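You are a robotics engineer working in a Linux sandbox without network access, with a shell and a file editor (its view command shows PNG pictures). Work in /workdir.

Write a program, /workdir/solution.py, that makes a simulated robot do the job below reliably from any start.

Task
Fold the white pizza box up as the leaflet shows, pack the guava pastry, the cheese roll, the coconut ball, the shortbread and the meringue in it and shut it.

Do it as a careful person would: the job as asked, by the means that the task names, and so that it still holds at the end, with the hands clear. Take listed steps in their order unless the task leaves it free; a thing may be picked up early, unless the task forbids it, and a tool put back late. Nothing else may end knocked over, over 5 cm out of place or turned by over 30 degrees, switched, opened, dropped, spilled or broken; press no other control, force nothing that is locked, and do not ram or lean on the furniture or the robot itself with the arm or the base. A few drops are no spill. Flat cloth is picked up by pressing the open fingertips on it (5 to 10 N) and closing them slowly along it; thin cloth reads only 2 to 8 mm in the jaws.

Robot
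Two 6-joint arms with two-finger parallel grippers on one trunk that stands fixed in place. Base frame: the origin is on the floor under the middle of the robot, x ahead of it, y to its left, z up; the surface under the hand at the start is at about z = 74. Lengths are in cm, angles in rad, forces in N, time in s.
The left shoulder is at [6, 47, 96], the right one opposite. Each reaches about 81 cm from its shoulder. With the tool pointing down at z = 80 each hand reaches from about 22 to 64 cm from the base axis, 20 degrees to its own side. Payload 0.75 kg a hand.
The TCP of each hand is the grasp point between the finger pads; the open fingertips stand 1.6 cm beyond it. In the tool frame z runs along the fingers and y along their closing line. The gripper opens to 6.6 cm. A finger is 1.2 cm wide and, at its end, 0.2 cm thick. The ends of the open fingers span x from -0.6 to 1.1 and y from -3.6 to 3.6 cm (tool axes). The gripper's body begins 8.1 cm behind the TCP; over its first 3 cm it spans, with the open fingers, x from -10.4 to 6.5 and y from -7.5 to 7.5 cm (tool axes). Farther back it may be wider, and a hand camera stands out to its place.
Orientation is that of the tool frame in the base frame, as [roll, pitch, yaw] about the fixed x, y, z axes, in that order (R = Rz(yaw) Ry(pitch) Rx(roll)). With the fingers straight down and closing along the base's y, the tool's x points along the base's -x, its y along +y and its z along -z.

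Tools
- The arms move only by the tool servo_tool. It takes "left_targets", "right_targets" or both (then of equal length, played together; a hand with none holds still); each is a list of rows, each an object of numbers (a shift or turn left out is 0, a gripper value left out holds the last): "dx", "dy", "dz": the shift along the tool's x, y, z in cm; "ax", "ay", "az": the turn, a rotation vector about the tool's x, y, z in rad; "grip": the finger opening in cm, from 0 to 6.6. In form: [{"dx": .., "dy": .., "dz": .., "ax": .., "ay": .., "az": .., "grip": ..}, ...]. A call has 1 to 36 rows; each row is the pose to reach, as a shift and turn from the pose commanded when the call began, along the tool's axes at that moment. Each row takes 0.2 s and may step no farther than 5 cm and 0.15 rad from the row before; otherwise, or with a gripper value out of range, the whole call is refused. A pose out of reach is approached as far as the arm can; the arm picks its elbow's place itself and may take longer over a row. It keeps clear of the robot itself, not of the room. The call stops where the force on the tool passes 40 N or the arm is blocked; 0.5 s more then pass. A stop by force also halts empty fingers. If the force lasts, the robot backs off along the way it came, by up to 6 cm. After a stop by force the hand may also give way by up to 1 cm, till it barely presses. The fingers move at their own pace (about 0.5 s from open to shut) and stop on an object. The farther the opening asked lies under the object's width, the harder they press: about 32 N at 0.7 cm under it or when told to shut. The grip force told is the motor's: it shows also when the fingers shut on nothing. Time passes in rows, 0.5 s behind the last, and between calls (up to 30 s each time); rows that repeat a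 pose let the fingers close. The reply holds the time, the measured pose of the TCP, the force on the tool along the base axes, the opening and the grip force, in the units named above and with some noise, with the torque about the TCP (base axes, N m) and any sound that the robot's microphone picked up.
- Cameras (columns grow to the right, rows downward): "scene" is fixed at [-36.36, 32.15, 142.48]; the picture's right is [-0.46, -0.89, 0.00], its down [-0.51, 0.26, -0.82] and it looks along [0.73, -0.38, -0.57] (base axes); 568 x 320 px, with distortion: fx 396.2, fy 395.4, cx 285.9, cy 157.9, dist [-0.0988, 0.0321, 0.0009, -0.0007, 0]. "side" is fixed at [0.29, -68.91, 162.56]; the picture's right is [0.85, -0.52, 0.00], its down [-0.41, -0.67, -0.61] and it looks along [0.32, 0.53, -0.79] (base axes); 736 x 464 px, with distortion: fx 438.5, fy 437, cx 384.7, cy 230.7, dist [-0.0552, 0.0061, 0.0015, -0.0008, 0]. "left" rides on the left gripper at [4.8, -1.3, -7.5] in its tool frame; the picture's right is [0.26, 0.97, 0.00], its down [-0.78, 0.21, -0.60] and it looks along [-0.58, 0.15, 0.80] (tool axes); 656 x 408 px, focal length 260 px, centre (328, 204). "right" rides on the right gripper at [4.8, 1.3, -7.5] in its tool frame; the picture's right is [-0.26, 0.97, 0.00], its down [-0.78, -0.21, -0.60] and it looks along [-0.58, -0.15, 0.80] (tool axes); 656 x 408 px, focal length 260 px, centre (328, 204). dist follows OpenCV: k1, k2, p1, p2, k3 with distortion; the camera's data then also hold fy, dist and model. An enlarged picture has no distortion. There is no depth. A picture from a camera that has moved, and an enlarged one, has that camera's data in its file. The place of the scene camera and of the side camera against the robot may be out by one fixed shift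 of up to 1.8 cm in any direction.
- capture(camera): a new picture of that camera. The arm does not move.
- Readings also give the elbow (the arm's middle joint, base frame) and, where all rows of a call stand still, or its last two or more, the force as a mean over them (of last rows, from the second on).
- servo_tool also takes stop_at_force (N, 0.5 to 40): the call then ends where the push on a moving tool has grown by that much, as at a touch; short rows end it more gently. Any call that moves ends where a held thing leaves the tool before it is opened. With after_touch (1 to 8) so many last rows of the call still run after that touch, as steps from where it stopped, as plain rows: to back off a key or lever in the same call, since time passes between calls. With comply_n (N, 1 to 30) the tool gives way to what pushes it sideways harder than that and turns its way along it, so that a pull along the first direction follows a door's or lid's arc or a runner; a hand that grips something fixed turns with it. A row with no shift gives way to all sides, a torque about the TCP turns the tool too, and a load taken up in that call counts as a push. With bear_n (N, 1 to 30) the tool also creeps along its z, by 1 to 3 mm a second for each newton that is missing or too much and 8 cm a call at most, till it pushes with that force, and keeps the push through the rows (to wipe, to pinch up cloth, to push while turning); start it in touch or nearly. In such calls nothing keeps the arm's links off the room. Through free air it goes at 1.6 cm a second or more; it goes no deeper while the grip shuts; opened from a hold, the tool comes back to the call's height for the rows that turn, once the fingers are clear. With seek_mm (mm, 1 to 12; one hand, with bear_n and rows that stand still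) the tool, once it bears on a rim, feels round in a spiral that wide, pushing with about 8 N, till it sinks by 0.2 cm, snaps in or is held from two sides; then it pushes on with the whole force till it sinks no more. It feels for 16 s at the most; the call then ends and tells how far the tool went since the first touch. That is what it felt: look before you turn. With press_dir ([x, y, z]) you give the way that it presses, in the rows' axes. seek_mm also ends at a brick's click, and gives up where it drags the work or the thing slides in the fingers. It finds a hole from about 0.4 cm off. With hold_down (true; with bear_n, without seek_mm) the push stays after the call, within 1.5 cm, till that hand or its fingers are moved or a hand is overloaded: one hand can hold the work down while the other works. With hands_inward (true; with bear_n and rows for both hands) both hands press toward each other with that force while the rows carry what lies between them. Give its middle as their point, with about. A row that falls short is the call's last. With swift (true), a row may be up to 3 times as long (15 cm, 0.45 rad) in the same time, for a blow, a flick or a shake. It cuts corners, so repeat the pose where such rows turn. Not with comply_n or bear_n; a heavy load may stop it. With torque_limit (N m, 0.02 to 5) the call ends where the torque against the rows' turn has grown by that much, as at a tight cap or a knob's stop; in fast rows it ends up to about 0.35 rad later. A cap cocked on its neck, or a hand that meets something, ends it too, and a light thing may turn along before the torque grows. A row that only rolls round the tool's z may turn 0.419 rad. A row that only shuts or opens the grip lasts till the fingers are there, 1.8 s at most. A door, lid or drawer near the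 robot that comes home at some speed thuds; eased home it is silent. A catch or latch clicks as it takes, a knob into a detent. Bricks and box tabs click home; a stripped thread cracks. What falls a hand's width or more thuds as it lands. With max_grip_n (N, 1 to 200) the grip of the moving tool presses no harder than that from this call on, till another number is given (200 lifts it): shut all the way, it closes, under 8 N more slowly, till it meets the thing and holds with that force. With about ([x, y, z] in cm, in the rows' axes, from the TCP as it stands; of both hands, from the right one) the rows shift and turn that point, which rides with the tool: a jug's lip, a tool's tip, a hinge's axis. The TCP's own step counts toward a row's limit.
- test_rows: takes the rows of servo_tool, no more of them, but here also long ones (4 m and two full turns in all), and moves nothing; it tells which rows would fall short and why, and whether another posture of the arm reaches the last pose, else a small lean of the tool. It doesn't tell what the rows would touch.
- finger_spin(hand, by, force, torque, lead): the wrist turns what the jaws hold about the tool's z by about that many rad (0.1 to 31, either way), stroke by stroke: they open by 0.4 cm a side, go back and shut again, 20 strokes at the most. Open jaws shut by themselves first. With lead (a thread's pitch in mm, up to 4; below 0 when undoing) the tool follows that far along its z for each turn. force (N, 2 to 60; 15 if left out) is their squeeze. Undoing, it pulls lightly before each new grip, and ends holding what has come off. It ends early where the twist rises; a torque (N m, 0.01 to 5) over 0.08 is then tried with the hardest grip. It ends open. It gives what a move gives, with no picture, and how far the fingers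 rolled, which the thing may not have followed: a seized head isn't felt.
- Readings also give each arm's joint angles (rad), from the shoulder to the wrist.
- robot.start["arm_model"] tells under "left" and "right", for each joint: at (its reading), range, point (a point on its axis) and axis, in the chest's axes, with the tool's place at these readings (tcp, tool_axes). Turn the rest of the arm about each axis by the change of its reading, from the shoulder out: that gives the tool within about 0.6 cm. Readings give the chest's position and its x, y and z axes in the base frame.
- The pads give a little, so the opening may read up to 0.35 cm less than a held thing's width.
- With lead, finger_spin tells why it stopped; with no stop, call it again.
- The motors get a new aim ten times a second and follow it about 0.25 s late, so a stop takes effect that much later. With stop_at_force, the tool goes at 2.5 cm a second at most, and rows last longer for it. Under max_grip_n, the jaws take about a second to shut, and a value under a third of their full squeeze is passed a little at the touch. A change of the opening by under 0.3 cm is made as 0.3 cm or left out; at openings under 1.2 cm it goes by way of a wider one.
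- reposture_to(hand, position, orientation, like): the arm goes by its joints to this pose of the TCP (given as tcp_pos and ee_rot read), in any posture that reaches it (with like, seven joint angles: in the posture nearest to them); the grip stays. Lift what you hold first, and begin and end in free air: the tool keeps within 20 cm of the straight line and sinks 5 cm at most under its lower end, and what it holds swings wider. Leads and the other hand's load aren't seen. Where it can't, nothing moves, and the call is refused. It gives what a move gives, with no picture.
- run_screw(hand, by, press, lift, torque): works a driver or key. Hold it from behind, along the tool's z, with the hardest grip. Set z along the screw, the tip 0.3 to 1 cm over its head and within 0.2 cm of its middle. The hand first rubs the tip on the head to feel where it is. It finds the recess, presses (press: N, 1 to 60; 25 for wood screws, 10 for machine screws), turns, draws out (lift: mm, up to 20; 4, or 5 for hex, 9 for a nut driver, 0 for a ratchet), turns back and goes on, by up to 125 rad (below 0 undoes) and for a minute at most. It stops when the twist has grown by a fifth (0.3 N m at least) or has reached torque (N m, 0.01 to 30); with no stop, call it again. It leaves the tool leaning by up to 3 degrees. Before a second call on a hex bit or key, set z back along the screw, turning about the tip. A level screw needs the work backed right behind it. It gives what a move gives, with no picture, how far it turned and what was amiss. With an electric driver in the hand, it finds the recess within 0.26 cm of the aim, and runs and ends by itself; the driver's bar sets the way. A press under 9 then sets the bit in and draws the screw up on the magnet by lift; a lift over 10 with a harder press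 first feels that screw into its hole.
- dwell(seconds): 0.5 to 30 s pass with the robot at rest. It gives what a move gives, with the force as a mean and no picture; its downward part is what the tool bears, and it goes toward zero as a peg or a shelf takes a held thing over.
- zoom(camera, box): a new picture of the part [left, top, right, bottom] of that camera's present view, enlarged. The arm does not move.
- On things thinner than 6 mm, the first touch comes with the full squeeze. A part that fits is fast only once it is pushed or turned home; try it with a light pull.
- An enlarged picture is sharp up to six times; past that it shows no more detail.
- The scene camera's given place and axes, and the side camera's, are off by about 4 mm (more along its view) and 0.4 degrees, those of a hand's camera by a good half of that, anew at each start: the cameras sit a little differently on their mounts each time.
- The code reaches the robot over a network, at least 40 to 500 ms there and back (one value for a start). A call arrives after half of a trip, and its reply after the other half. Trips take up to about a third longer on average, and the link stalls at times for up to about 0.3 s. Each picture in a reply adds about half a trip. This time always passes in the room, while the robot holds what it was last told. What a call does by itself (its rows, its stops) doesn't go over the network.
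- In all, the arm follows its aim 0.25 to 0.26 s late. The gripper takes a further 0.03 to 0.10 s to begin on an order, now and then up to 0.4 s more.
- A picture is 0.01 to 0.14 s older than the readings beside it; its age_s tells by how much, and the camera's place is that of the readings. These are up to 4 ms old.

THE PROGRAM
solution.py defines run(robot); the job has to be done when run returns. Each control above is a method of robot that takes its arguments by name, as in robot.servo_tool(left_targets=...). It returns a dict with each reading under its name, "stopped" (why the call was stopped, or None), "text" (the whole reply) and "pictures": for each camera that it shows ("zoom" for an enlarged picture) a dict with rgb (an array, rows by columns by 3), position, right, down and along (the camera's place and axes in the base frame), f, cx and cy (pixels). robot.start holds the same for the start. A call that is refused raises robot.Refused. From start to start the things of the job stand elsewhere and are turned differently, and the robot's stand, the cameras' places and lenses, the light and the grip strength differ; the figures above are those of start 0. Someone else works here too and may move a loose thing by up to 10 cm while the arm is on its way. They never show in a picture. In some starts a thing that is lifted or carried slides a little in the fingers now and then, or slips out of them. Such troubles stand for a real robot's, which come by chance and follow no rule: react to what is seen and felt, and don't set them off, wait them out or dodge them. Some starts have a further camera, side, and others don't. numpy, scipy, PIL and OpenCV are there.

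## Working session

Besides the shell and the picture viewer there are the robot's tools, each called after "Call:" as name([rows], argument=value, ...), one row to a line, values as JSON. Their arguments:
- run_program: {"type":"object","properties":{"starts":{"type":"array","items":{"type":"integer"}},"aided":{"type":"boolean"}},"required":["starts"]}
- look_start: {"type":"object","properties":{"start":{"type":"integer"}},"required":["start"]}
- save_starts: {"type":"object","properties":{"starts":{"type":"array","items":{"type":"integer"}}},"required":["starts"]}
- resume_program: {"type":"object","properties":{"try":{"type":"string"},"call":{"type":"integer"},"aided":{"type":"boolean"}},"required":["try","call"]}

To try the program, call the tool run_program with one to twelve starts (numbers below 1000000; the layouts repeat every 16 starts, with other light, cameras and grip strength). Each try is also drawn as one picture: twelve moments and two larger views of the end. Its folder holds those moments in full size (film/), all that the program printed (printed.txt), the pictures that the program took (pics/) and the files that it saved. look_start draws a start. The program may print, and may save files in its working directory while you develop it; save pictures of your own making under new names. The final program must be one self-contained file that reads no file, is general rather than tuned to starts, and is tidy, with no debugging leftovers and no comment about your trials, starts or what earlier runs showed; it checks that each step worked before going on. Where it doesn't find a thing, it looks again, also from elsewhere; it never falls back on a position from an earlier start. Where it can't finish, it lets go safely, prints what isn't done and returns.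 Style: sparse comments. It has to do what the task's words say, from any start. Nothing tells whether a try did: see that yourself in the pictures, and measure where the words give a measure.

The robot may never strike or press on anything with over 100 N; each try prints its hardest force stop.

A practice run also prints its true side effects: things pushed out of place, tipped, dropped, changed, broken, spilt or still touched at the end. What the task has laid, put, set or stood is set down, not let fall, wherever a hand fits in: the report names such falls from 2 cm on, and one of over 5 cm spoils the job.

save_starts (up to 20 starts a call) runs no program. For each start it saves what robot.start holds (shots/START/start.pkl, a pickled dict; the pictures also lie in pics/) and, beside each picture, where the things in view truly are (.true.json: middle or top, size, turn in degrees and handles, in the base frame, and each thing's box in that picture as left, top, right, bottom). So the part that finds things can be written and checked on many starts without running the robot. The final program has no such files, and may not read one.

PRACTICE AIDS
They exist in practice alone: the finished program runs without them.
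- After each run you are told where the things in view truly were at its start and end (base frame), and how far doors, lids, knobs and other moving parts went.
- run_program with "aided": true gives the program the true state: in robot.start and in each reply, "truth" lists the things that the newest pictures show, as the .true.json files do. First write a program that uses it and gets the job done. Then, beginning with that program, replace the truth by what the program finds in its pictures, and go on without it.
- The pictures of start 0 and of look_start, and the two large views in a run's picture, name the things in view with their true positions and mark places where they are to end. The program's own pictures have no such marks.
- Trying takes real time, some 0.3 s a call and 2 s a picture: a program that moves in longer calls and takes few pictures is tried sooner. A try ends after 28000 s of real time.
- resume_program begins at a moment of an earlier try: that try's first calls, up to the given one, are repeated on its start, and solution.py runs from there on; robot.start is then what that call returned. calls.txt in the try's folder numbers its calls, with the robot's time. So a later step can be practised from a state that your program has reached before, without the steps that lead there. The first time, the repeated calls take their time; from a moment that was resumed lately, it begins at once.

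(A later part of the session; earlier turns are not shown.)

```bash
cd /workdir; cat dev/lid.py dev/pastry.py dev/tracing.py dev/dbg.py
```

```text
from roll import *

PINCH = np.array([[-1.0, 0, 0], [0, 0, 1], [0, 1, 0]])
PACKING = (32.0, -8.0)
RIM = (-0.5, 9.1, 5.15)
THUMB = (0.0, -28.4, -0.3)


class Shutter(Roller):
    def press_ear(self, name):
        """Bend a back ear as far as it goes, or the back wall would jam under it."""
        arc = ((35, 6.4), (35, 5.0), (41, 3.7), (55, 3.0), (68, 2.8), (85, 2.9), (92, 3.0))
        self.swing_ear(name, (4.6, 7.0), arc, arc[-2:1:-1] + tuple((35, w) for w in np.arange(3.9, 5.8, 0.25)), (84, 76, 68))

    def roomy(self, stops, leans, towards, yaws=range(-135, 181, 45)):
        """Turns of a shut hand that clear the box at all these stops, each a point and the folds then; best first."""
        found = []
        for turn in ((y, k, t) for k in leans for t in towards for y in yaws):
            room = 1.5
            for p, folds in stops:
                room = min(room, leeway({**self.folds, **folds}, frame(upright(*turn), p), 0)) if room > 0.1 else 0
            if room > 0.1:
                found.append((0.01 * turn[1] - room, turn))
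        return [turn for _, turn in sorted(found)]

    def aim_left(self, box, stops, turns):
        """The first of these turns in which the left hand reaches all the stops."""
        arm = self.arms['left']
        for turn in turns:
            poses = [box @ frame(upright(*turn), p) for p, _ in stops]
            if all(off_platform(T) and arm.spans(T) for T in poses) and all(arm.posture(T) is not None for T in poses):
                self.choice = turn
                return upright(*turn)
        return None

    def anchorage(self, point, folds, leans=(12, 20, 26, 31, 36, 42, 48)):
        stops = [(np.array(point) + step, folds) for step in ((0, 0, 0.2), (0, 0.5, 6.5 - 0.7 * point[2]), (0, 7, 8 - 0.7 * point[2]))]
        return stops, self.roomy(stops, leans, (90, 105, 120), (-90, 90, 0))

    def anchor(self, stops, turns, force=15.0):
        """Hold the tray down with the left hand's shut fingertips; gives the way out again."""
        B = self.box()
        R = self.aim_left(B, stops, turns)
        if R is None:
            raise Unfinished('the left hand cannot hold the box')
        way = [B @ frame(R, p) for p, _ in stops]
        self.hop('left', way[2], 0, 11)
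        self.move('left', [(way[1], 0), (raised(way[0], 1), 0), (way[0], 0), (way[0], 0, np.r_[-force * UP, 0, 0, 0])], 2)
        self.note(f'anchor {self.choice}', 'left')
        return [(T, 0) for T in way]

    def flap_hold(self, box, back, lid, lean, grip=0.0, out=0.0):
        F = panel_frames({'back': back, 'lid': lid, 'flap': 90 + lean - back - lid})['flap']
        return box @ F @ frame(PINCH, (5, -34.3 - out, 0)), grip

    def lift_path(self, box):
        """(back, lid, lean) up and down again, with as much lean as the wrist allows."""
        for lean in (54, 49, 44):
            up = [(3, 8, 5), (8, 14, 10), (20, 18, 16), (35, 18, 26), (50, 17, 35), (79, 15, lean)]
            down = [(50, 10, lean), (36, 6, lean), (25, 4, lean)]
            if all(self.reaches('right', self.flap_hold(box, *p)[0]) for p in (up[-1], up[0], down[0], down[-1])):
                return up, down
        return None

    def see_lid(self, guesses):
        self.use('right')
        for _ in range(2):
            self.hop('right', self.box() @ frame(upright(0), (-2, -6, 27) if guesses[0]['back'] < 60 else (-6, 0, 27)), WIDE, 27)
            if self.see('right', guesses):
                return

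    def raise_lid(self):
        """Hold the tray down and lift the lid by its flap until the back wall stands."""
        hold = self.anchorage((-5, -1, THICK), {})
        self.fixed -= {'back', 'lid'}
        for _ in range(4):
            if not self.make_room(PACKING, lambda box: self.lift_path(box) and self.aim_left(box, *hold) is not None, 2.0):
                raise Unfinished('there is no room to raise the lid')
            rest = self.folds['back'], self.folds['lid'], max(0, self.folds['back'] + self.folds['lid'] - 5)
            self.stand_over('right', lambda: self.flap_hold(self.box(), *rest, out=7)[0])
            B, path = self.box(), self.lift_path(self.box())
            if path is None:
                continue
            up, down = path
            way_out = self.anchor(*hold, 20)
            self.move('right', [self.flap_hold(B, *rest, w, out) for w, out in ((WIDE, 0), (4, 0), (2, 0), (1, 0), (0, 0), (0, 0))], 2, max_grip_n=200)
            self.note('pinched')
            if self.move('right', [self.flap_hold(B, *p) for p in up if sum(p[:2]) > sum(rest[:2])], 1.4, 0.08):
                self.note('lifted')
                self.move('right', [self.flap_hold(B, *p) for p in down], 1.8)
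            T = self.arms['right'].pose(self.arms['right'].aim)
            self.move('right', [(T, 2), (T, 4), (T, WIDE), (T @ frame(p=[0, 0, -7]), WIDE)])
            self.move('left', way_out)
            self.note('raised')
            self.see_lid([{'back': a, 'lid': 4, 'flap': 80} for a in (25, 12, 38, 0)])
            if self.folds['back'] + self.folds['lid'] > 13:
                return
        raise Unfinished('the lid does not stay up')

    def behind_lid(self, box, back, lid, force=0.0):
        """The shut fingertips on the lid's outer face."""
        pitch = np.interp(back + lid, [35, 70, 120, 150], [68, 62, 50, 30])
        F = panel_frames({'back': back, 'lid': lid})['lid']
        return box @ frame(upright(0, pitch, -90), apply(F, THUMB)), 0.0, np.r_[-force * UP, 0, 0, 0]

    def before_flap(self, box, R, lid, flap):
        """The shut fingertips on the flap's outer face near its edge, but above the rim."""
        F = panel_frames({'back': 90, 'lid': lid - 3, 'flap': flap})['flap']
        p = apply(F, [RIM[0], -36.0, -THICK / 2]) + [0, 0.43, -0.25]
        return frame(R, apply(box, [*p[:2], max(p[2], 5.9)])), 0.0

    def bring_lid_down(self):
        """The right hand pushes the lid over while the left holds the tray, then tucks the flap in."""
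        B, rest, over = self.box(), np.array([15.0, 1.0]), np.array([88.0, 33.0])
        way_out = self.anchor(*self.anchorage(RIM, {'back': 88, 'lid': 50}, (30, 36, 42)), 14)
        self.hop('right', frame(p=-8 * B[:3, 1]) @ self.behind_lid(B, *rest)[0], 0, 23)
        self.note('behind')
        self.move('right', [self.behind_lid(B, *(rest + u * (over - rest))) for u in np.linspace(0, 1, 14)], 1.5)
        self.note('over')
        self.move('right', [self.behind_lid(B, 88, lid) for lid in (42, 50, 58, 67)], 0.7)
        self.note('wings')
        tip = way_out[0][0]
        self.move('left', [(tip, 0), (frame(p=B[:3, 1] + UP) @ tip, 0)] + [self.before_flap(B, tip[:3, :3], 67, a) for a in (65, 85, 104)], 0.8)
        self.note('tucked', 'left')

        def lower(lids, more):
            self.send({'right': self.plan(self.arms['right'], [self.behind_lid(B, 88, a) for a in lids]),
                       'left': self.plan(self.arms['left'], [self.before_flap(B, tip[:3, :3], a, min(107, 186 - a) + more) for a in lids])})
            self.note('lowered')

        for more in (0, 6, 12):
            lower(np.linspace(67, 85, 16), more)
            if self.error('right')[2] < 0.65:
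                break
            lower(np.linspace(84, 69, 8), more)
        self.move('left', [(frame(p=2 * B[:3, 1] + UP) @ tip, 0), way_out[-1]])
        self.move('right', [self.behind_lid(B, 88, 90)] + [self.behind_lid(B, 88, 90, 8)] * 3, 0.5)
        self.note('pressed')
        T = self.behind_lid(B, 88, 90)[0]
        self.move('right', [(raised(T, by), 0) for by in (0, 1, 2, 3, 5, 7)], 1.0)
        self.move('right', [(frame(p=-8 * B[:3, 1] + 18 * UP) @ T, WIDE)])
        self.note('shut')

    def shut_lid(self):
        for _ in range(4):
            self.bring_lid_down()
            self.see_lid([dict(zip(('back', 'lid', 'flap', 'wing+', 'wing-'), (*a, 87, 87)))
                          for a in ((89, 90, 90), (87, 80, 80), (87, 82, 45), (80, 60, 80), (65, 35, 80), (40, 12, 80))])
            self.note('seen')
            if self.folds['back'] + self.folds['lid'] > 174:
                return
        raise Unfinished('the lid does not stay shut')
from scene import *

FOOT = 0.4
# name: (width, length, corner radius, (height, inset) of its outlines, colour)
PASTRIES = {'guava pastry': (4.8, 4.8, 0.5, ((0, 0.05), (1.0, 0), (1.7, 0.5), (2.1, 1.3)), 'golden'),
            'cheese roll': (2.9, 6.7, 1.2, ((0, 0.5), (0.5, 0.1), (1.0, 0), (1.7, 0.3), (2.2, 1.1)), 'golden'),
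            'coconut ball': (3.8, 3.8, 1.9, ((0, 0.6), (0.6, 0.1), (1.2, 0), (1.9, 0.2), (2.5, 0.7), (2.9, 1.5)), 'golden'),
            'shortbread': (5.2, 5.2, 2.6, ((0, 0.05), (1.1, 0.05), (1.5, 0.3)), 'golden'),
            'meringue': (4.2, 4.2, 2.1, ((0, 0.3), (0.6, 0.05), (1.4, 0.5), (3.0, 2.0)), 'pink')}
COMPASS = np.array([(np.cos(a), np.sin(a)) for a in (np.arange(24) + 0.5) * np.pi / 12])


def pastry_points(name, place):
    width, length, radius, outlines, _ = PASTRIES[name]
    half, rings = np.array([width, length]) / 2, []
    for z, inset in outlines:
        r = max(radius - inset, 0)
        rings.append(np.c_[np.sign(COMPASS) * (half - inset - r) + r * COMPASS, np.full(len(COMPASS), z)])
    return apply(frame(rv(UP * place[2]), (*place[:2], TABLE + FOOT)), np.vstack(rings))


def tints(view):
    """How golden and how pink each pixel is."""
    r, g, b = np.moveaxis(np.log(cv2.GaussianBlur(view.rgb.astype(np.float32), (0, 0), 1.0) + 12), 2, 0)
    return {'golden': g - b + 0.3 * np.maximum(r - g, 0), 'pink': r + b - 2 * g + 0.12 * (g - 5.5)}, r - g, g


def outlines(tint, hidden, levels, contrast):
    """Outlines of patches that stand out from their surroundings, each cut at about half its height."""
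    for level in levels:
        mask = cv2.morphologyEx((tint > level).astype(np.uint8), cv2.MORPH_OPEN, np.ones((3, 3), np.uint8))
        for contour in cv2.findContours(mask & ~hidden, cv2.RETR_LIST, cv2.CHAIN_APPROX_NONE)[0]:
            if not -30000 < cv2.contourArea(contour, True) < -150:
                continue
            inside = cv2.fillConvexPoly(np.zeros_like(mask), cv2.convexHull(contour), 1)
            near, far = (cv2.dilate(inside, np.ones((k, k), np.uint8)) > 0 for k in (5, 13))
            low, high = np.percentile(tint[far & ~near], 65), np.percentile(tint[inside > 0], 60)
            if high - low > contrast and 0.2 < (level - low) / (high - low) < 0.6 and (near & (hidden > 0)).sum() < 12:
                yield contour[:, 0], inside > 0


def spot_pastries(view, pose, hidden):
    """The pastries that a picture shows whole: name -> (x, y, turn, misfit)."""
    eye, level = pose[:3, 3], TABLE + FOOT + 1

    def flat(rays):
        return eye[:2] + rays[:, :2] * (level - eye[2]) / np.minimum(rays[:, 2:], -0.05)

    colours, red, bright = tints(view)
    hidden = np.pad(hidden[2:-2, 2:-2], 2, constant_values=1)
    terms, found = np.c_[COMPASS, np.ones(len(COMPASS))], {}
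    for colour, levels, contrast in (('golden', np.arange(0.1, 0.7, 0.05), 0.14), ('pink', np.arange(-0.2, 0.16, 0.02), 0.05)):
        for contour, inside in outlines(colours[colour], hidden, levels, contrast):
            P = flat(view.rays(pose, contour))
            reach, middle = (P @ COMPASS.T).max(0), P.mean(0)
            near = 12 < middle[0] < 78 and -60 < middle[1] < 44 and np.linalg.norm(middle - eye[:2]) < 1.5 * (eye[2] - level)
            warm = np.median(bright[inside]) > 4.4 and np.percentile(red[inside], 80) > 0.04
            if not (near and warm) or np.ptp(P, axis=0).max() > 10 or (colour == 'pink' and np.median(colours['golden'][inside]) > 0.26):
                continue
            fits = []
            for name, (width, length, radius, _, own) in PASTRIES.items():
                for turn in np.radians(np.arange(0, 1 if 2 * radius == length else 90 if width == length else 180, 3)) if own == colour else ():
                    off = reach - (flat(pastry_points(name, (*middle, turn)) - eye) @ COMPASS.T).max(0)
                    shift = terms.T @ off / (terms ** 2).sum(0)
                    fits.append((np.std(off - terms @ shift) + 0.5 * abs(shift[2]), name, *(middle + shift[:2]), turn))
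            misfit, name, *place = min(fits)
            if misfit < min(0.42, found.get(name, [1])[-1]):
                found[name] = np.array([*place, misfit])
    return {n: p for n, p in found.items() if not any(q[3] < p[3] and np.linalg.norm((p - q)[:2]) < 2 for q in found.values())}
from dbg import *
import dbg
def traced(cls):
    class T(cls):
        def note(s,tag,side='right'): dbg._state(s,tag,side); s.keep()
        def note_seen(s,side,seen):
            T={t['name']:t for t in s.reply.get('truth',[])}; b=tbox(s.reply.get('truth',[])); o=s.x[BOX][:2]-b[0][:2] if b else getattr(s,'o',np.zeros(2)); s.o=o
            log(f'   spot {side[0]} #{s.robot.n}',' | '.join(f'{n[:3]}{"*"*(n in s.packed)} ({p[0]:.1f} {p[1]:.1f} {np.degrees(p[2]):.0f}) m{p[3]:.2f}'+(' e(%.1f %.1f)'%tuple(p[:2]-o-T[n]['centre'][:2]) if n in T else '') for n,p in seen.items()))
        def keep(s):
            if isinstance(s.robot,Counted):
                d={k:v for k,v in s.__dict__.items() if k not in('robot','seen','reply','shots')}
                pickle.dump((s.robot.n,d),open(f'ck_{s.robot.n}.pkl','wb'))
        def best_fit(s,side,view,guesses,*a,**k):
            x0=s.x.copy(); P0=s.P.copy(); ok=super().best_fit(side,view,guesses,*a,**k); f=s.seen[1]; tr=s.reply.get('truth',[]); b=tbox(tr); tf=tfolds(tr)
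            if f:
                fo=dict(zip(FOLDS,f['x'][FOLD])); e=f['x'][BOX]-b[0] if b else np.zeros(3)
                log(f'   {"ok" if ok else "NO"} {side[0]} #{s.robot.n} n{f["count"]} s{f["share"]:.2f} u{f["surprise"]:.0f} at({f["x"][BOX][0]:.1f} {f["x"][BOX][1]:.1f} {np.degrees(f["x"][BOX][2]):.1f}) off({e[0]:.1f} {e[1]:.1f} {np.degrees(e[2]):.1f})',' '.join(f'{k}={v:.0f}'+(f'!{tf[k]:.0f}' if k in tf and abs(tf[k]-v)>3 else '') for k,v in fo.items() if abs(v-x0[FOLD][FOLDS.index(k)])>1.5 or f['before'][FOLD,FOLD][FOLDS.index(k)].max()>20 or abs(tf.get(k,v)-v)>3))
            else: log('   NO fit')
            pickle.dump(dict(side=side,rgb=cv2.imencode('.jpg',view.rgb,[cv2.IMWRITE_JPEG_QUALITY,97])[1],K=view.K,x=x0,P=P0,q=s.arms[side].q,w=s.arms[side].opening,truth=tr,guesses=guesses[:40],fixed=set(s.fixed),load=s.load),open(f'look_{s.robot.n}.pkl','wb'))
            return ok
    return T
def guard(f):
    import traceback; t=time.time(); log('begin',time.strftime('%T'))
    try: f()
    except Exception: log(traceback.format_exc()[-900:])
    log('end',time.strftime('%T'),round(time.time()-t),'cpu',round(time.process_time()))
from rig import *
import pickle
from PIL import Image
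np.set_printoptions(precision=2,suppress=True,linewidth=200)
NAMES={'front wall':'front','wall top':'top','inner wall':'inner','back wall':'back','lid':'lid','lid flap':'flap','left side':'side+','right side':'side-','left front ear':'fear+','right front ear':'fear-','left back ear':'bear+','right back ear':'bear-','left lid wing':'wing+','right lid wing':'wing-'}
def tbox(truth):
    for t in truth:
        if t['name']=='white pizza box': return np.array([*t['centre'][:2],np.radians((t['yaw']%360)-180)]),t['centre'][2],t['tilt']
    return None
def tfolds(truth): return {NAMES[t['name'][16:]]:t['now'] for t in truth if 'now' in t and t['name'][16:] in NAMES}
def draw(view,pose,folds={},k=1):
    im=cv2.resize(view.rgb,None,fx=k,fy=k,interpolation=cv2.INTER_CUBIC)
    idx,loc,uv,n,kind=visible_edges(view,pose,folds)
    for p,c in zip(uv,kind): cv2.circle(im,(int((p[0]+.5)*k*8-4),int((p[1]+.5)*k*8-4)),6,[(255,0,0),(0,0,255),(255,0,255)][c],-1,cv2.LINE_AA,3)
    return im
LOG=None
def log(*a):
    global LOG
    LOG=LOG or open('log.txt','w')
    print(*a,file=LOG,flush=True)
def state(g,tag='',side='right'):
    tr=g.reply.get('truth',[]); b=tbox(tr); B=g.box(); a=g.arms[side]
    log(f'{tag:10s} t={g.reply["clock"]:.0f} tip',apply(inv(B),a.pose()[:3,3]),'err',B[:3,:3].T@g.error(side)[:3],'F',B[:3,:3].T@a.force,'w',a.opening,g.reply[side+'_grip_force'],
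        'box',b and (b[0][:2],round(np.degrees(b[0][2])),b[1],b[2]),{k:v for k,v in tfolds(tr).items() if abs(v)>0.5},[l for l in g.reply['text'].split('\n') if 'sound' in l or 'heard' in l or 'click' in l] or '')
def snap(g,cam,at,half=16,name=None):
    v=View(g.robot.start['pictures'][cam]) if not hasattr(g,'cams') else g.cams[cam]
    p=apply(g.box(),at); u=v.project(v.pose,p); r=v.K[0,0]*half/np.linalg.norm(p-v.pose[:3,3]); ry=r*v.h/v.w
    return g.robot.zoom(camera=cam,box=[int(max(0,u[0]-r)),int(max(0,u[1]-ry)),int(min(v.w,u[0]+r)),int(min(v.h,u[1]+ry))])
def hand(g,p,yaw=0,tilt=(0,0,0)):
    return g.box()@frame(rv(np.radians(tilt))@rv([0,0,np.radians(yaw)])@DOWN,p)
def calibrate(g,truth):
    g.x[BOX]=tbox(truth)[0]
    for k,(p,yaw,tilt) in enumerate((([0,-4,18],0,(0,0,0)),([-2,-12,12],90,(0,0,0)),([-6,0,8],90,(10,25,0)),([4,8,9],-90,(-15,-15,0)),([-4,-4,8],0,(0,0,0)))):
        g.travel('right',hand(g,p,yaw,tilt),6.6)
        v=g.picture('right')
        if k==0: log('mount',g.fit_mount('right',v),g.x[6:9])
        ok=g.look('right',v); f=g.seen[1]
        log(ok,f['count'],round(f['share'],2),round(f['surprise'],1),'dq',np.degrees(g.x[:6]),g.x[6:9],g.x[14:15],g.x[BOX],'qerr',np.degrees(g.arms['right'].q-g.arms['right'].aim),g.arms['right'].way,g.error('right')[:3])

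class Counted:
    def __init__(s,robot,n=0): s._r=robot; s.n=n; s.start=robot.start; s.Refused=robot.Refused
    def __getattr__(s,k):
        f=getattr(s._r,k)
        def call(**kw):
            s.n+=1
            return f(**kw)
        return call
def ckpt(g,name):
    d={k:v for k,v in g.__dict__.items() if k not in('robot','seen')}
    d.setdefault('cams',{c:View(p) for c,p in g.robot.start['pictures'].items() if c in CAM})
    pickle.dump((g.robot.n,d),open(f'ck_{name}.pkl','wb')); log('CKPT',name,'call',g.robot.n)
def restore(robot,run,name,cls=None):
    import glob
    n,d=pickle.load(open(glob.glob(f'/workdir/runs/{run}*/ck_{name}.pkl')[0],'rb'))
    cls=cls or Rig; g=cls.__new__(cls); g.__dict__.update(d); g.robot=Counted(robot,n); g.store(g.x,g.P); return g
def state(g,tag='',side='right'):
    tr=g.reply.get('truth',[]); b=tbox(tr); B=g.box(); a=g.arms[side]; T=inv(B)@a.pose()
    known={'clock','chest position','chest axes'}
    extra=[l for l in g.reply['text'].split('\n') if not l.startswith(('left_','right_','clock','chest','right joints','left joints'))]
    log(f'{tag:9s} #{getattr(g.robot,"n",0)} tips',apply(T,[0,a.opening/2,0]),apply(T,[0,-a.opening/2,0]),'err',(B[:3,:3].T@g.error(side)[:3]).round(1),'F',(B[:3,:3].T@a.force).round(0),'w',a.opening,g.reply[side+'_grip_force'],
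        'box',b and (*b[0][:2].tolist(),round(np.degrees(b[0][2])),b[1],b[2]),{k:round(v,1) for k,v in tfolds(tr).items() if abs(v)>0.25},extra or '')
def state(g,tag='',side='right'):
    tr=g.reply.get('truth',[]); b=tbox(tr); B=g.box(); a=g.arms[side]; T=inv(B)@a.pose()
    extra=[l[:70] for l in g.reply['text'].split('\n') if not l.startswith(('left_','right_','clock','chest','right joints','left joints','stops so far'))]
    log(f'{tag:9s} #{getattr(g.robot,"n",0)} t{g.reply["clock"]:.0f} tips',apply(T,[0.,a.opening/2,0]),apply(T,[0.,-a.opening/2,0]),'err',(B[:3,:3].T@g.error(side)[:3]).round(1),'F',(B[:3,:3].T@a.force).round(0),'w',a.opening,g.reply[side+'_grip_force'],
        'box',b and (*b[0][:2].tolist(),round(np.degrees(b[0][2])),b[1],b[2]),{k:round(v,1) for k,v in tfolds(tr).items() if abs(v)>0.25},extra or '')
def pinch(g,c,u,a,w,back=0.5,z=0.28,grip=None,yaw=None,roll=0):
    """inner tip 'back' behind crease point c, outward direction u, tilt a"""
    u=np.array([*u,0.]); R=rv(np.cross(u,UP)*np.radians(a))
    p=np.array([*c,z])-back*u+R@u*w/2
    yaw=(0 if abs(u[1])>0.5 else 90) if yaw is None else yaw
    return g.box()@frame(R@rv(u*np.radians(roll))@rv([0,0,np.radians(yaw)])@DOWN,p),w if grip is None else grip
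def sync(g):
    b=tbox(g.reply.get('truth',[]))
    if b: g.x[BOX][:2]=b[0][:2]+g.off if hasattr(g,'off') else b[0][:2]
    if b and abs(g.x[BOX][2]-b[0][2])>0.01: g.x[BOX][2]=b[0][2]
def fold(g,n): return tfolds(g.reply.get('truth',[])).get(n,np.nan)
_state=state
def state(g,tag='',side='right'):
    _state(g,tag,side); save(g)
def save(g):
    if not hasattr(g,'cams'): g.cams={c:View(p) for c,p in g.robot.start['pictures'].items() if c in CAM}
    for v in g.cams.values(): v.rgb=None
    d={k:v for k,v in g.__dict__.items() if k not in('robot','seen','trace','reply')}
    pickle.dump((g.robot.n,d),open(f'ck_{g.robot.n}.pkl','wb'))
_restore=restore
def restore(robot,run,name,cls=None):
    g=_restore(robot,run,name,cls); g.reply=robot.start; return g
def corner(L,th):
    t=np.radians(th); return np.array([L*np.cos(t)+0.14*np.sin(t),0.14+L*np.sin(t)-0.14*np.cos(t)])
def stuck(L,d,th0,phi0,th):
    I=np.array([-d,0.28]); p=np.radians(phi0); s=(corner(L,th0)-I)@[-np.sin(p),np.cos(p)]
    v=corner(L,th)-I; phi=np.arctan2(v[1],v[0])-np.arcsin(s/np.linalg.norm(v))
    return np.degrees(phi),np.sqrt(v@v-s*s)-0.094*max(s,0)
SPOT={'side+':((11.15,0),(1,0),4.8),'side-':((-11.15,0),(-1,0),4.8),'wing+':((10.65,-25),(1,0),4.05),'wing-':((-10.65,-25),(-1,0),4.05),'flap':((0,-32.78),(0,-1),4.12),'inner':((0,15.14),(0,1),4.58)}
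def restore(robot,run,name,cls=None):
    g=_restore(robot,run,name,cls); g.reply=robot.start
    for a in g.arms.values():
        if not hasattr(a,'push'): a.push=np.zeros(6); a.led=np.zeros(6)
    return g
DATA=[]
def rec(g,side='right'):
    a=g.arms[side]
    DATA.append((a.aim+a.led+a.bias+a.band*a.way,a.q,a.force,np.array(g.reply[side+'_ft_torque']),a.chain(a.q)[1],a.way.copy(),a.push,g.reply['stopped']))
    pickle.dump(DATA,open('data.pkl','wb'))

def _state(g,tag='',side='right'):
    tr=g.reply.get('truth',[]); b=tbox(tr); B=g.box(); a=g.arms[side]; T=inv(B)@a.pose()
    extra=[l[:110] for l in g.reply['text'].split('\n') if l and not l.startswith(('left_','right_','clock','chest','right joints','left joints','stops so far'))]
    f=lambda v,n=1:'('+' '.join(f'{x:.{n}f}' for x in v)+')'
    log(f'{tag:9s} #{getattr(g.robot,"n",0)} t{g.reply["clock"]:.0f} {side[0]}',f(apply(T,[0.,a.opening/2,0])),f(apply(T,[0.,-a.opening/2,0])),'e'+f(B[:3,:3].T@g.error(side)[:3]),'F'+f(B[:3,:3].T@a.force,0),f'w{a.opening:.2f}/{g.reply[side+"_grip_force"]:.0f}',
        'box'+f([*b[0][:2],np.degrees(b[0][2]),b[1]-74.1,b[2]]) if b else '',' '.join(f'{k}={v:.0f}' for k,v in tfolds(tr).items() if abs(v)>2),*extra)
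```

```bash
cd /workdir; cat dev/pack.py; cat lg.sh ed.py mont.py
```

```text
from lid import *
from pastry import *

INSIDE = np.array([[-9.9, -8.5], [9.9, 7.7]])
PLACES = np.array([(x, y) for x in (-6.2, 0, 6.2) for y in (3.4, -4.2)])
SPOTS = np.stack(np.meshgrid(np.arange(-7.7, 7.8, 0.7), np.arange(-6.3, 5.7, 0.7)), -1).reshape(-1, 2)
LEANS = (0, 10, 18, 25, 31, 37, 43)
CARRYING, GENTLE = 6.0, 3.0


class Relief:
    """The heights of the box and the pastries, widened by a margin."""
    CELL, CORNER = 0.2, np.array([0.0, -100.0])

    def __init__(self, box, folds, pastries, margin):
        self.z = np.zeros((500, 800), np.float32)
        for name, F in list(panel_frames(folds).items())[1:]:
            poly, (n, d) = np.array(PANELS[name][3]), PRISMS[name]
            P = np.stack(np.meshgrid(*(np.arange(a, b, 0.12) for a, b in zip(poly.min(0), poly.max(0))), (-0.13, 0.13)), -1).reshape(-1, 3)
            P = apply(box @ F, P[(P @ n.T < d + 0.01).all(1)])
            np.maximum.at(self.z, self.cells(P), P[:, 2] - TABLE)
        for name, place in pastries.items():
            for ring in pastry_points(name, place).reshape(-1, len(COMPASS), 3):
                top = cv2.fillConvexPoly(np.zeros_like(self.z), np.c_[self.cells(ring)[::-1]].astype(np.int32), ring[0, 2] - TABLE + 0.5)
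                self.z = np.maximum(self.z, top)
        k = 2 * round(margin / self.CELL) + 1
        self.z = cv2.dilate(self.z, cv2.getStructuringElement(cv2.MORPH_ELLIPSE, (k, k)))
        self.z += margin * (self.z > 0)

    def cells(self, P):
        ij = np.clip(((P[..., :2] - self.CORNER) / self.CELL).round().astype(int), 0, np.array(self.z.shape) - 1)
        return ij[..., 0], ij[..., 1]

    def clears(self, P):
        return (P[..., 2] - TABLE > self.z[self.cells(P)]).all(-1)


def grasp(place, yaw, lean):
    """The hand's pose round a pastry, leaning back toward its camera."""
    R, rise = upright(yaw, lean, yaw + 180), 0.45 + 0.45 * np.sin(np.radians(lean))
    return frame(R, np.array([*place[:2], TABLE + FOOT + rise]) + 0.5 * R[:, 2] * [1, 1, 0])


def hand_points(T, opening):
    return apply(T, np.vstack([HULL[::2], fingers(opening)]))


class Packer(Shutter):
    def __init__(self, robot):
        super().__init__(robot)
        self.loose, self.packed, self.last, self.vacated = {}, {}, {}, []

    def pastries(self, but=None):
        B = self.box()
        inside = {n: np.r_[apply(B, [*p[:2], 0])[:2], p[2] + self.x[BOX][2]] for n, p in self.packed.items()}
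        return {n: p for n, p in {**self.loose, **inside}.items() if n != but}

    def reliefs(self, but):
        return [Relief(self.box(), self.folds, self.pastries(but), margin) for margin in (0.2, 0.5, 0.9)]

    def picks(self, side, name, lean, reliefs):
        """Yaws at which a hand can take a pastry, each with a cost."""
        width, length, radius = PASTRIES[name][:3]
        place, arm = self.loose[name], self.arms[side]
        period, found = 10 if 2 * radius == length else 90 if width == length else 180, {}
        for turn in range(0, 360, 10):
            yaw, askew = np.degrees(place[2]) + 90 + turn, min(turn % period, -turn % period)
            T = grasp(place, yaw, lean)
            room = askew <= 20 and arm.slack(T) > 0.8 and sum(r.clears(hand_points(T, min(WIDE, width + 1.8))) for r in reliefs)
            if room and self.reaches(side, T) and self.reaches(side, raised(T, CARRYING)):
                found[yaw] = 0.8 * (3 - room) + 0.3 * max(0, 3 - arm.slack(T)) + askew ** 2 / 300
        return found

    def puts(self, name, lean, reliefs):
        """Places and yaws at which a pastry can be let go in the box, cheapest first."""
        width, B, found = PASTRIES[name][0], self.box(), []
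        free = [p for p in PLACES if all(np.linalg.norm(p - q[:2]) > 3.5 for q in self.packed.values())]
        away = np.linalg.norm(SPOTS[:, None] - (free or PLACES), axis=2).min(1)
        spots = apply(B, np.c_[SPOTS, 0 * away]) * [1, 1, 0]
        for yaw in np.degrees(self.x[BOX][2]) + np.arange(0, 360, 15):
            body = pastry_points(name, (0, 0, np.radians(yaw - 90)))
            P = np.vstack([hand_points(grasp((0, 0), yaw, lean), width + 0.9), body + 0.1 * UP])
            flat = (body @ B[:3, :3])[:, :2]
            fits = np.flatnonzero(((SPOTS + flat.min(0) > INSIDE[0]) & (SPOTS + flat.max(0) < INSIDE[1])).all(1))
            for relief, cost in zip(reliefs, (3, 0.7, 0)):
                fits = fits[relief.clears(spots[fits, None] + P[P[:, 2] < TABLE + 15])]
                found += [(cost + 0.6 * away[i] ** 1.5, spots[i], yaw) for i in fits]
        return sorted(found, key=lambda f: f[0])

    def first_put(self, side, lean, puts):
        """The cheapest of these puts that a hand reaches."""
        for cost, spot, yaw in puts:
            T = grasp(spot, yaw, lean)
            slack = self.arms[side].slack(T)
            if slack > 1.2 and self.reaches(side, T) and self.reaches(side, raised(T, CARRYING)):
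                return cost + (0.08 * min(slack, 12) if side == 'left' else 0.8), spot, yaw
        return None

    def plan_carry(self, name, relay=None):
        """The best hand, lean and yaw to take a pastry with, and where and at what yaw to put it."""
        reliefs, plans = self.reliefs(name), []
        for lean in LEANS:
            if plans and min(p[0] for p in plans) < 0.07 * lean:
                break
            picks = {side: self.picks(side, name, lean, reliefs) for side in CAL}
            if relay is not None:
                puts = [(0, relay, yaw) for yaw in range(0, 360, 15)
                        if reliefs[1].clears(np.vstack([hand_points(grasp(relay, yaw, lean), WIDE), pastry_points(name, (*relay, np.radians(yaw - 90)))]))]
            else:
                puts = self.puts(name, lean, reliefs) if any(picks.values()) else []
            for side in filter(picks.get, CAL):
                put = self.first_put(side, lean, puts)
                if put:
                    more, yaw = min((c + abs((y - put[2] + 180) % 360 - 180) / 200, y) for y, c in picks[side].items())
                    plans.append((put[0] + more + 0.07 * lean, side, lean, yaw, *put[1:]))
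        return min(plans, key=lambda p: p[0])[1:] if plans else None

    def spot(self, side, view=None):
        """Note the pastries that a hand's camera shows, in the box or outside it."""
        view = view or self.shot(side)
        seen = spot_pastries(view, self.arms[side].camera(), self.hidden(side, view))
        for name, place in list(seen.items()):
            known = [n for n, p in self.pastries().items() if np.linalg.norm(place[:2] - p[:2]) < 2]
            if place[3] > 0.22 and known:
                if name not in known:
                    del seen[name]
                continue
            for other, p in self.pastries().items():
                if other == name or np.linalg.norm(place[:2] - p[:2]) < 2:
                    self.loose.pop(other, None), self.packed.pop(other, None)
            P = apply(inv(self.box()), pastry_points(name, place))[:, :2]
            if ((P > INSIDE[0] - 0.6) & (P < INSIDE[1] + 0.6)).all():
                self.packed[name] = np.r_[P.mean(0), place[2] - self.x[BOX][2]]
            else:
                self.loose[name] = place[:3]
            self.last[name] = place[:2]
        self.note_seen(side, seen)
        return seen

    def note_seen(self, side, seen):
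        pass

    def look_at(self, side, point, turn=0.0, distance=31.0):
        """Point a hand's camera at a place on the table, if the arm can."""
        x, y = np.array(point) - self.arms[side].point[1][:2]
        yaw = np.degrees(np.arctan2(y, x))
        for lean in (0, 12, 24):
            R = upright(yaw + turn, lean, yaw + 180)
            T = frame(R, np.array([*point, TABLE]) - R @ (MOUNT[side][:3, 3] - TIP + distance * np.array([-0.29, -0.04 * MOUNT[side][1, 3], 0.96])))
            if self.arms[side].slack(T) > 3 and self.reaches(side, T):
                self.use(side)
                self.hop(side, T, WIDE, 18)
                return True
        return False

    def find_pastries(self):
        """Look over the table, and in and round the box, until every pastry is accounted for."""
        middle = self.x[BOX][:2]
        places = [('left', p) for n, p in self.last.items() if n not in self.pastries()]
        places += [('left', p) for p in ((40, 20), (47, 11), (32, 20), (56, 18), middle + [0, 13])]
        places += [('right', middle + d) for d in ((0, 0), (-2, 12), (14, 4), (16, -14), (-4, -22))]
        for turn, distance in ((0, 31), (70, 27), (-70, 24)):
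            for side, point in places:
                if len(self.pastries()) == len(PASTRIES):
                    return
                if self.look_at(side, point, turn, distance):
                    self.spot(side)

    def close_in(self, side, name, lean, yaw, trust):
        """Stand over a pastry and measure it. Gives the pose to grasp it in, or None if it isn't there."""
        first = self.loose[name]
        period = np.pi / (1 + (name == 'guava pastry')) if 2 * PASTRIES[name][2] != PASTRIES[name][1] else 1e-3

        def aim():
            turned = (self.loose[name][2] - first[2] + period / 2) % period - period / 2
            return grasp(self.loose[name], yaw + np.degrees(turned), lean), abs(turned)

        for back in (9.0, 4.8, 9.0):
            self.hop(side, aim()[0] @ frame(p=[0, 0, -back]), WIDE, 8 * (back > 5))
            seen = name in self.spot(side)
            if not seen and back > 5 and not trust:
                self.loose.pop(name, None)
            if name not in self.loose or np.linalg.norm((self.loose[name] - first)[:2]) > 2 or aim()[1] > 0.3:
                return None
            if seen and back < 5:
                break
        return aim()[0]

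    def reach_down(self, side, above, T, opening=None):
        self.move(side, [(above, opening)], 2)
        self.learn(side)
        return self.move(side, [(above, opening), (T, opening)], 1.2)

    def set_down(self, side, T):
        arm = self.arms[side]
        self.reach_down(side, raised(T, 1.5), T)
        held = arm.opening > 1.2
        opening = min(WIDE, arm.opening + 0.9)
        self.note('down', side)
        self.move(side, [(T, opening)] * 3 + [(raised(T, 2), opening), (raised(T, CARRYING), opening)], 1.5)
        self.load = None
        return held

    def carry(self, name, plan, trust, relay=False):
        side, lean, take, spot, yaw = plan
        arm, (width, length, *_) = self.arms[side], PASTRIES[name]
        self.use(side)
        T = self.close_in(side, name, lean, take, trust)
        if T is None or not self.reaches(side, T):
            return
        self.reach_down(side, T @ frame(p=[0, 0, -3.5]), T, min(WIDE, width + 1.8))
        self.move(side, [(T, 0)] * 11, max_grip_n=GENTLE)
        self.note('taken', side)
        origin = self.loose.pop(name)
        if not 1.2 < arm.opening < min(6.3, width + 1.3):
            self.move(side, [(T, WIDE)] * 3 + [(raised(T, CARRYING), WIDE)])
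            return
        self.move(side, [(raised(T, 1), 0), (raised(T, CARRYING), 0)], 1.5)
        self.load = side
        for attempt in range(4):
            if arm.opening > 1.2:
                self.hop(side, self.above(side, raised(grasp(spot, yaw, lean), CARRYING), 6 * (attempt == 2)), None, CARRYING)
            self.note('carried', side)
            if arm.opening < 1.2:
                self.load = None
                return
            B = self.box()
            if not relay and not self.glance(side, drift=0.5):
                continue
            moved = np.linalg.norm(gap(B, self.box()) * [1, 1, 0, 0, 0, 10]) > 1.2
            if not moved:
                place = self.box() @ inv(B) @ grasp(spot, yaw, lean)
                if self.set_down(side, place) and not relay:
                    self.packed[name] = np.r_[apply(inv(B), [*spot[:2], 0])[:2], np.radians(yaw - 90) - self.x[BOX][2]]
                    self.vacated.append(origin[:2])
                self.hop(side, self.above(side, raised(place, CARRYING), 4), WIDE)
                self.spot(side)
                return
            put = self.first_put(side, lean, self.puts(name, lean, self.reliefs(name)))
            if put is None:
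                break
            _, spot, yaw = put
        self.hop(side, raised(T, CARRYING), None, CARRYING)
        self.set_down(side, T)
        self.park('left')
        self.overview()

    def check_packed(self):
        """Look into the box; a pastry that doesn't show there is looked for outside."""
        seen = set()
        for turn in (0, 60, -60):
            if seen != set(PASTRIES) and self.look_at('right', self.x[BOX][:2], turn, 29) and self.see():
                seen |= set(self.spot('right', self.seen[0]))
        doubtful = {n: self.packed.pop(n) for n in set(self.packed) - seen}
        self.find_pastries()
        self.packed.update({n: p for n, p in doubtful.items() if n not in self.pastries()})
        return not self.loose

    def pack(self):
        tries = dict.fromkeys(PASTRIES, 0)
        for _ in range(22):
            if len(self.packed) == len(PASTRIES) and self.check_packed():
                return
            self.find_pastries()
            shoulder = self.arms['left'].point[1][:2]
            names = sorted(self.loose, key=lambda n: -max(60, np.linalg.norm(self.loose[n][:2] - shoulder)) - PASTRIES[n][1] + 3 * tries[n])
            name, plan = next(((n, p) for n in names for p in [self.plan_carry(n)] if p), (None, None))
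            relay = plan is None
            if relay:
                spots = sorted(self.vacated, key=lambda p: np.linalg.norm(p - self.arms['right'].point[1][:2]))
                name, plan = next(((n, p) for n in names for s in spots[:3] if np.linalg.norm(s - self.loose[n][:2]) > 4
                                   for p in [self.plan_carry(n, s)] if p), (None, None))
            if plan is None:
                break
            self.note(f'plan {name} {plan[:2]} {plan[2]:.0f} {plan[4]:.0f} {np.round(plan[3][:2], 1)}')
            self.carry(name, plan, tries[name] % 2 == 1, relay)
            tries[name] += 1
        if len(self.packed) < len(PASTRIES):
            raise Unfinished('not packed: ' + ', '.join(n for n in PASTRIES if n not in self.packed))
#!/bin/bash
# short log: drop the truth folds from state lines
sed -E '/^ /!s/ (side|fear|bear|wing)[+-]=[0-9-]*//g; /^ /!s/ (front|top|inner)=[0-9-]*//g' runs/$1/log.txt | cut -c1-${2:-220}
def sub(f,a,b,n=1):
    s=open('/workdir/dev/'+f).read(); assert s.count(a)>=1,(f,a); assert n is None or s.count(a)==n,(f,a,s.count(a)); open('/workdir/dev/'+f,'w').write(s.replace(a,b))
import cv2,glob,sys,numpy as np
run,a,b=sys.argv[1],int(sys.argv[2]),int(sys.argv[3]); k=float(sys.argv[4]) if len(sys.argv)>4 else .55
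fs=sorted(glob.glob(f'/workdir/runs/{run}/pics/*.png'),key=lambda f:int(f.split('/')[-1].split('_')[0]))[a:b or None]
ims=[cv2.resize(cv2.imread(f),(int(656*k),int(408*k)),interpolation=cv2.INTER_AREA) for f in fs]
for im,f in zip(ims,fs): cv2.putText(im,f.split('/')[-1],(3,14),0,.5,(0,0,255),1)
c=int(1460/(656*k))
while len(ims)%c: ims.append(ims[0]*0)
cv2.imwrite('/workdir/v.png',np.vstack([np.hstack(ims[i:i+c]) for i in range(0,len(ims),c)])); print(len(fs))
```

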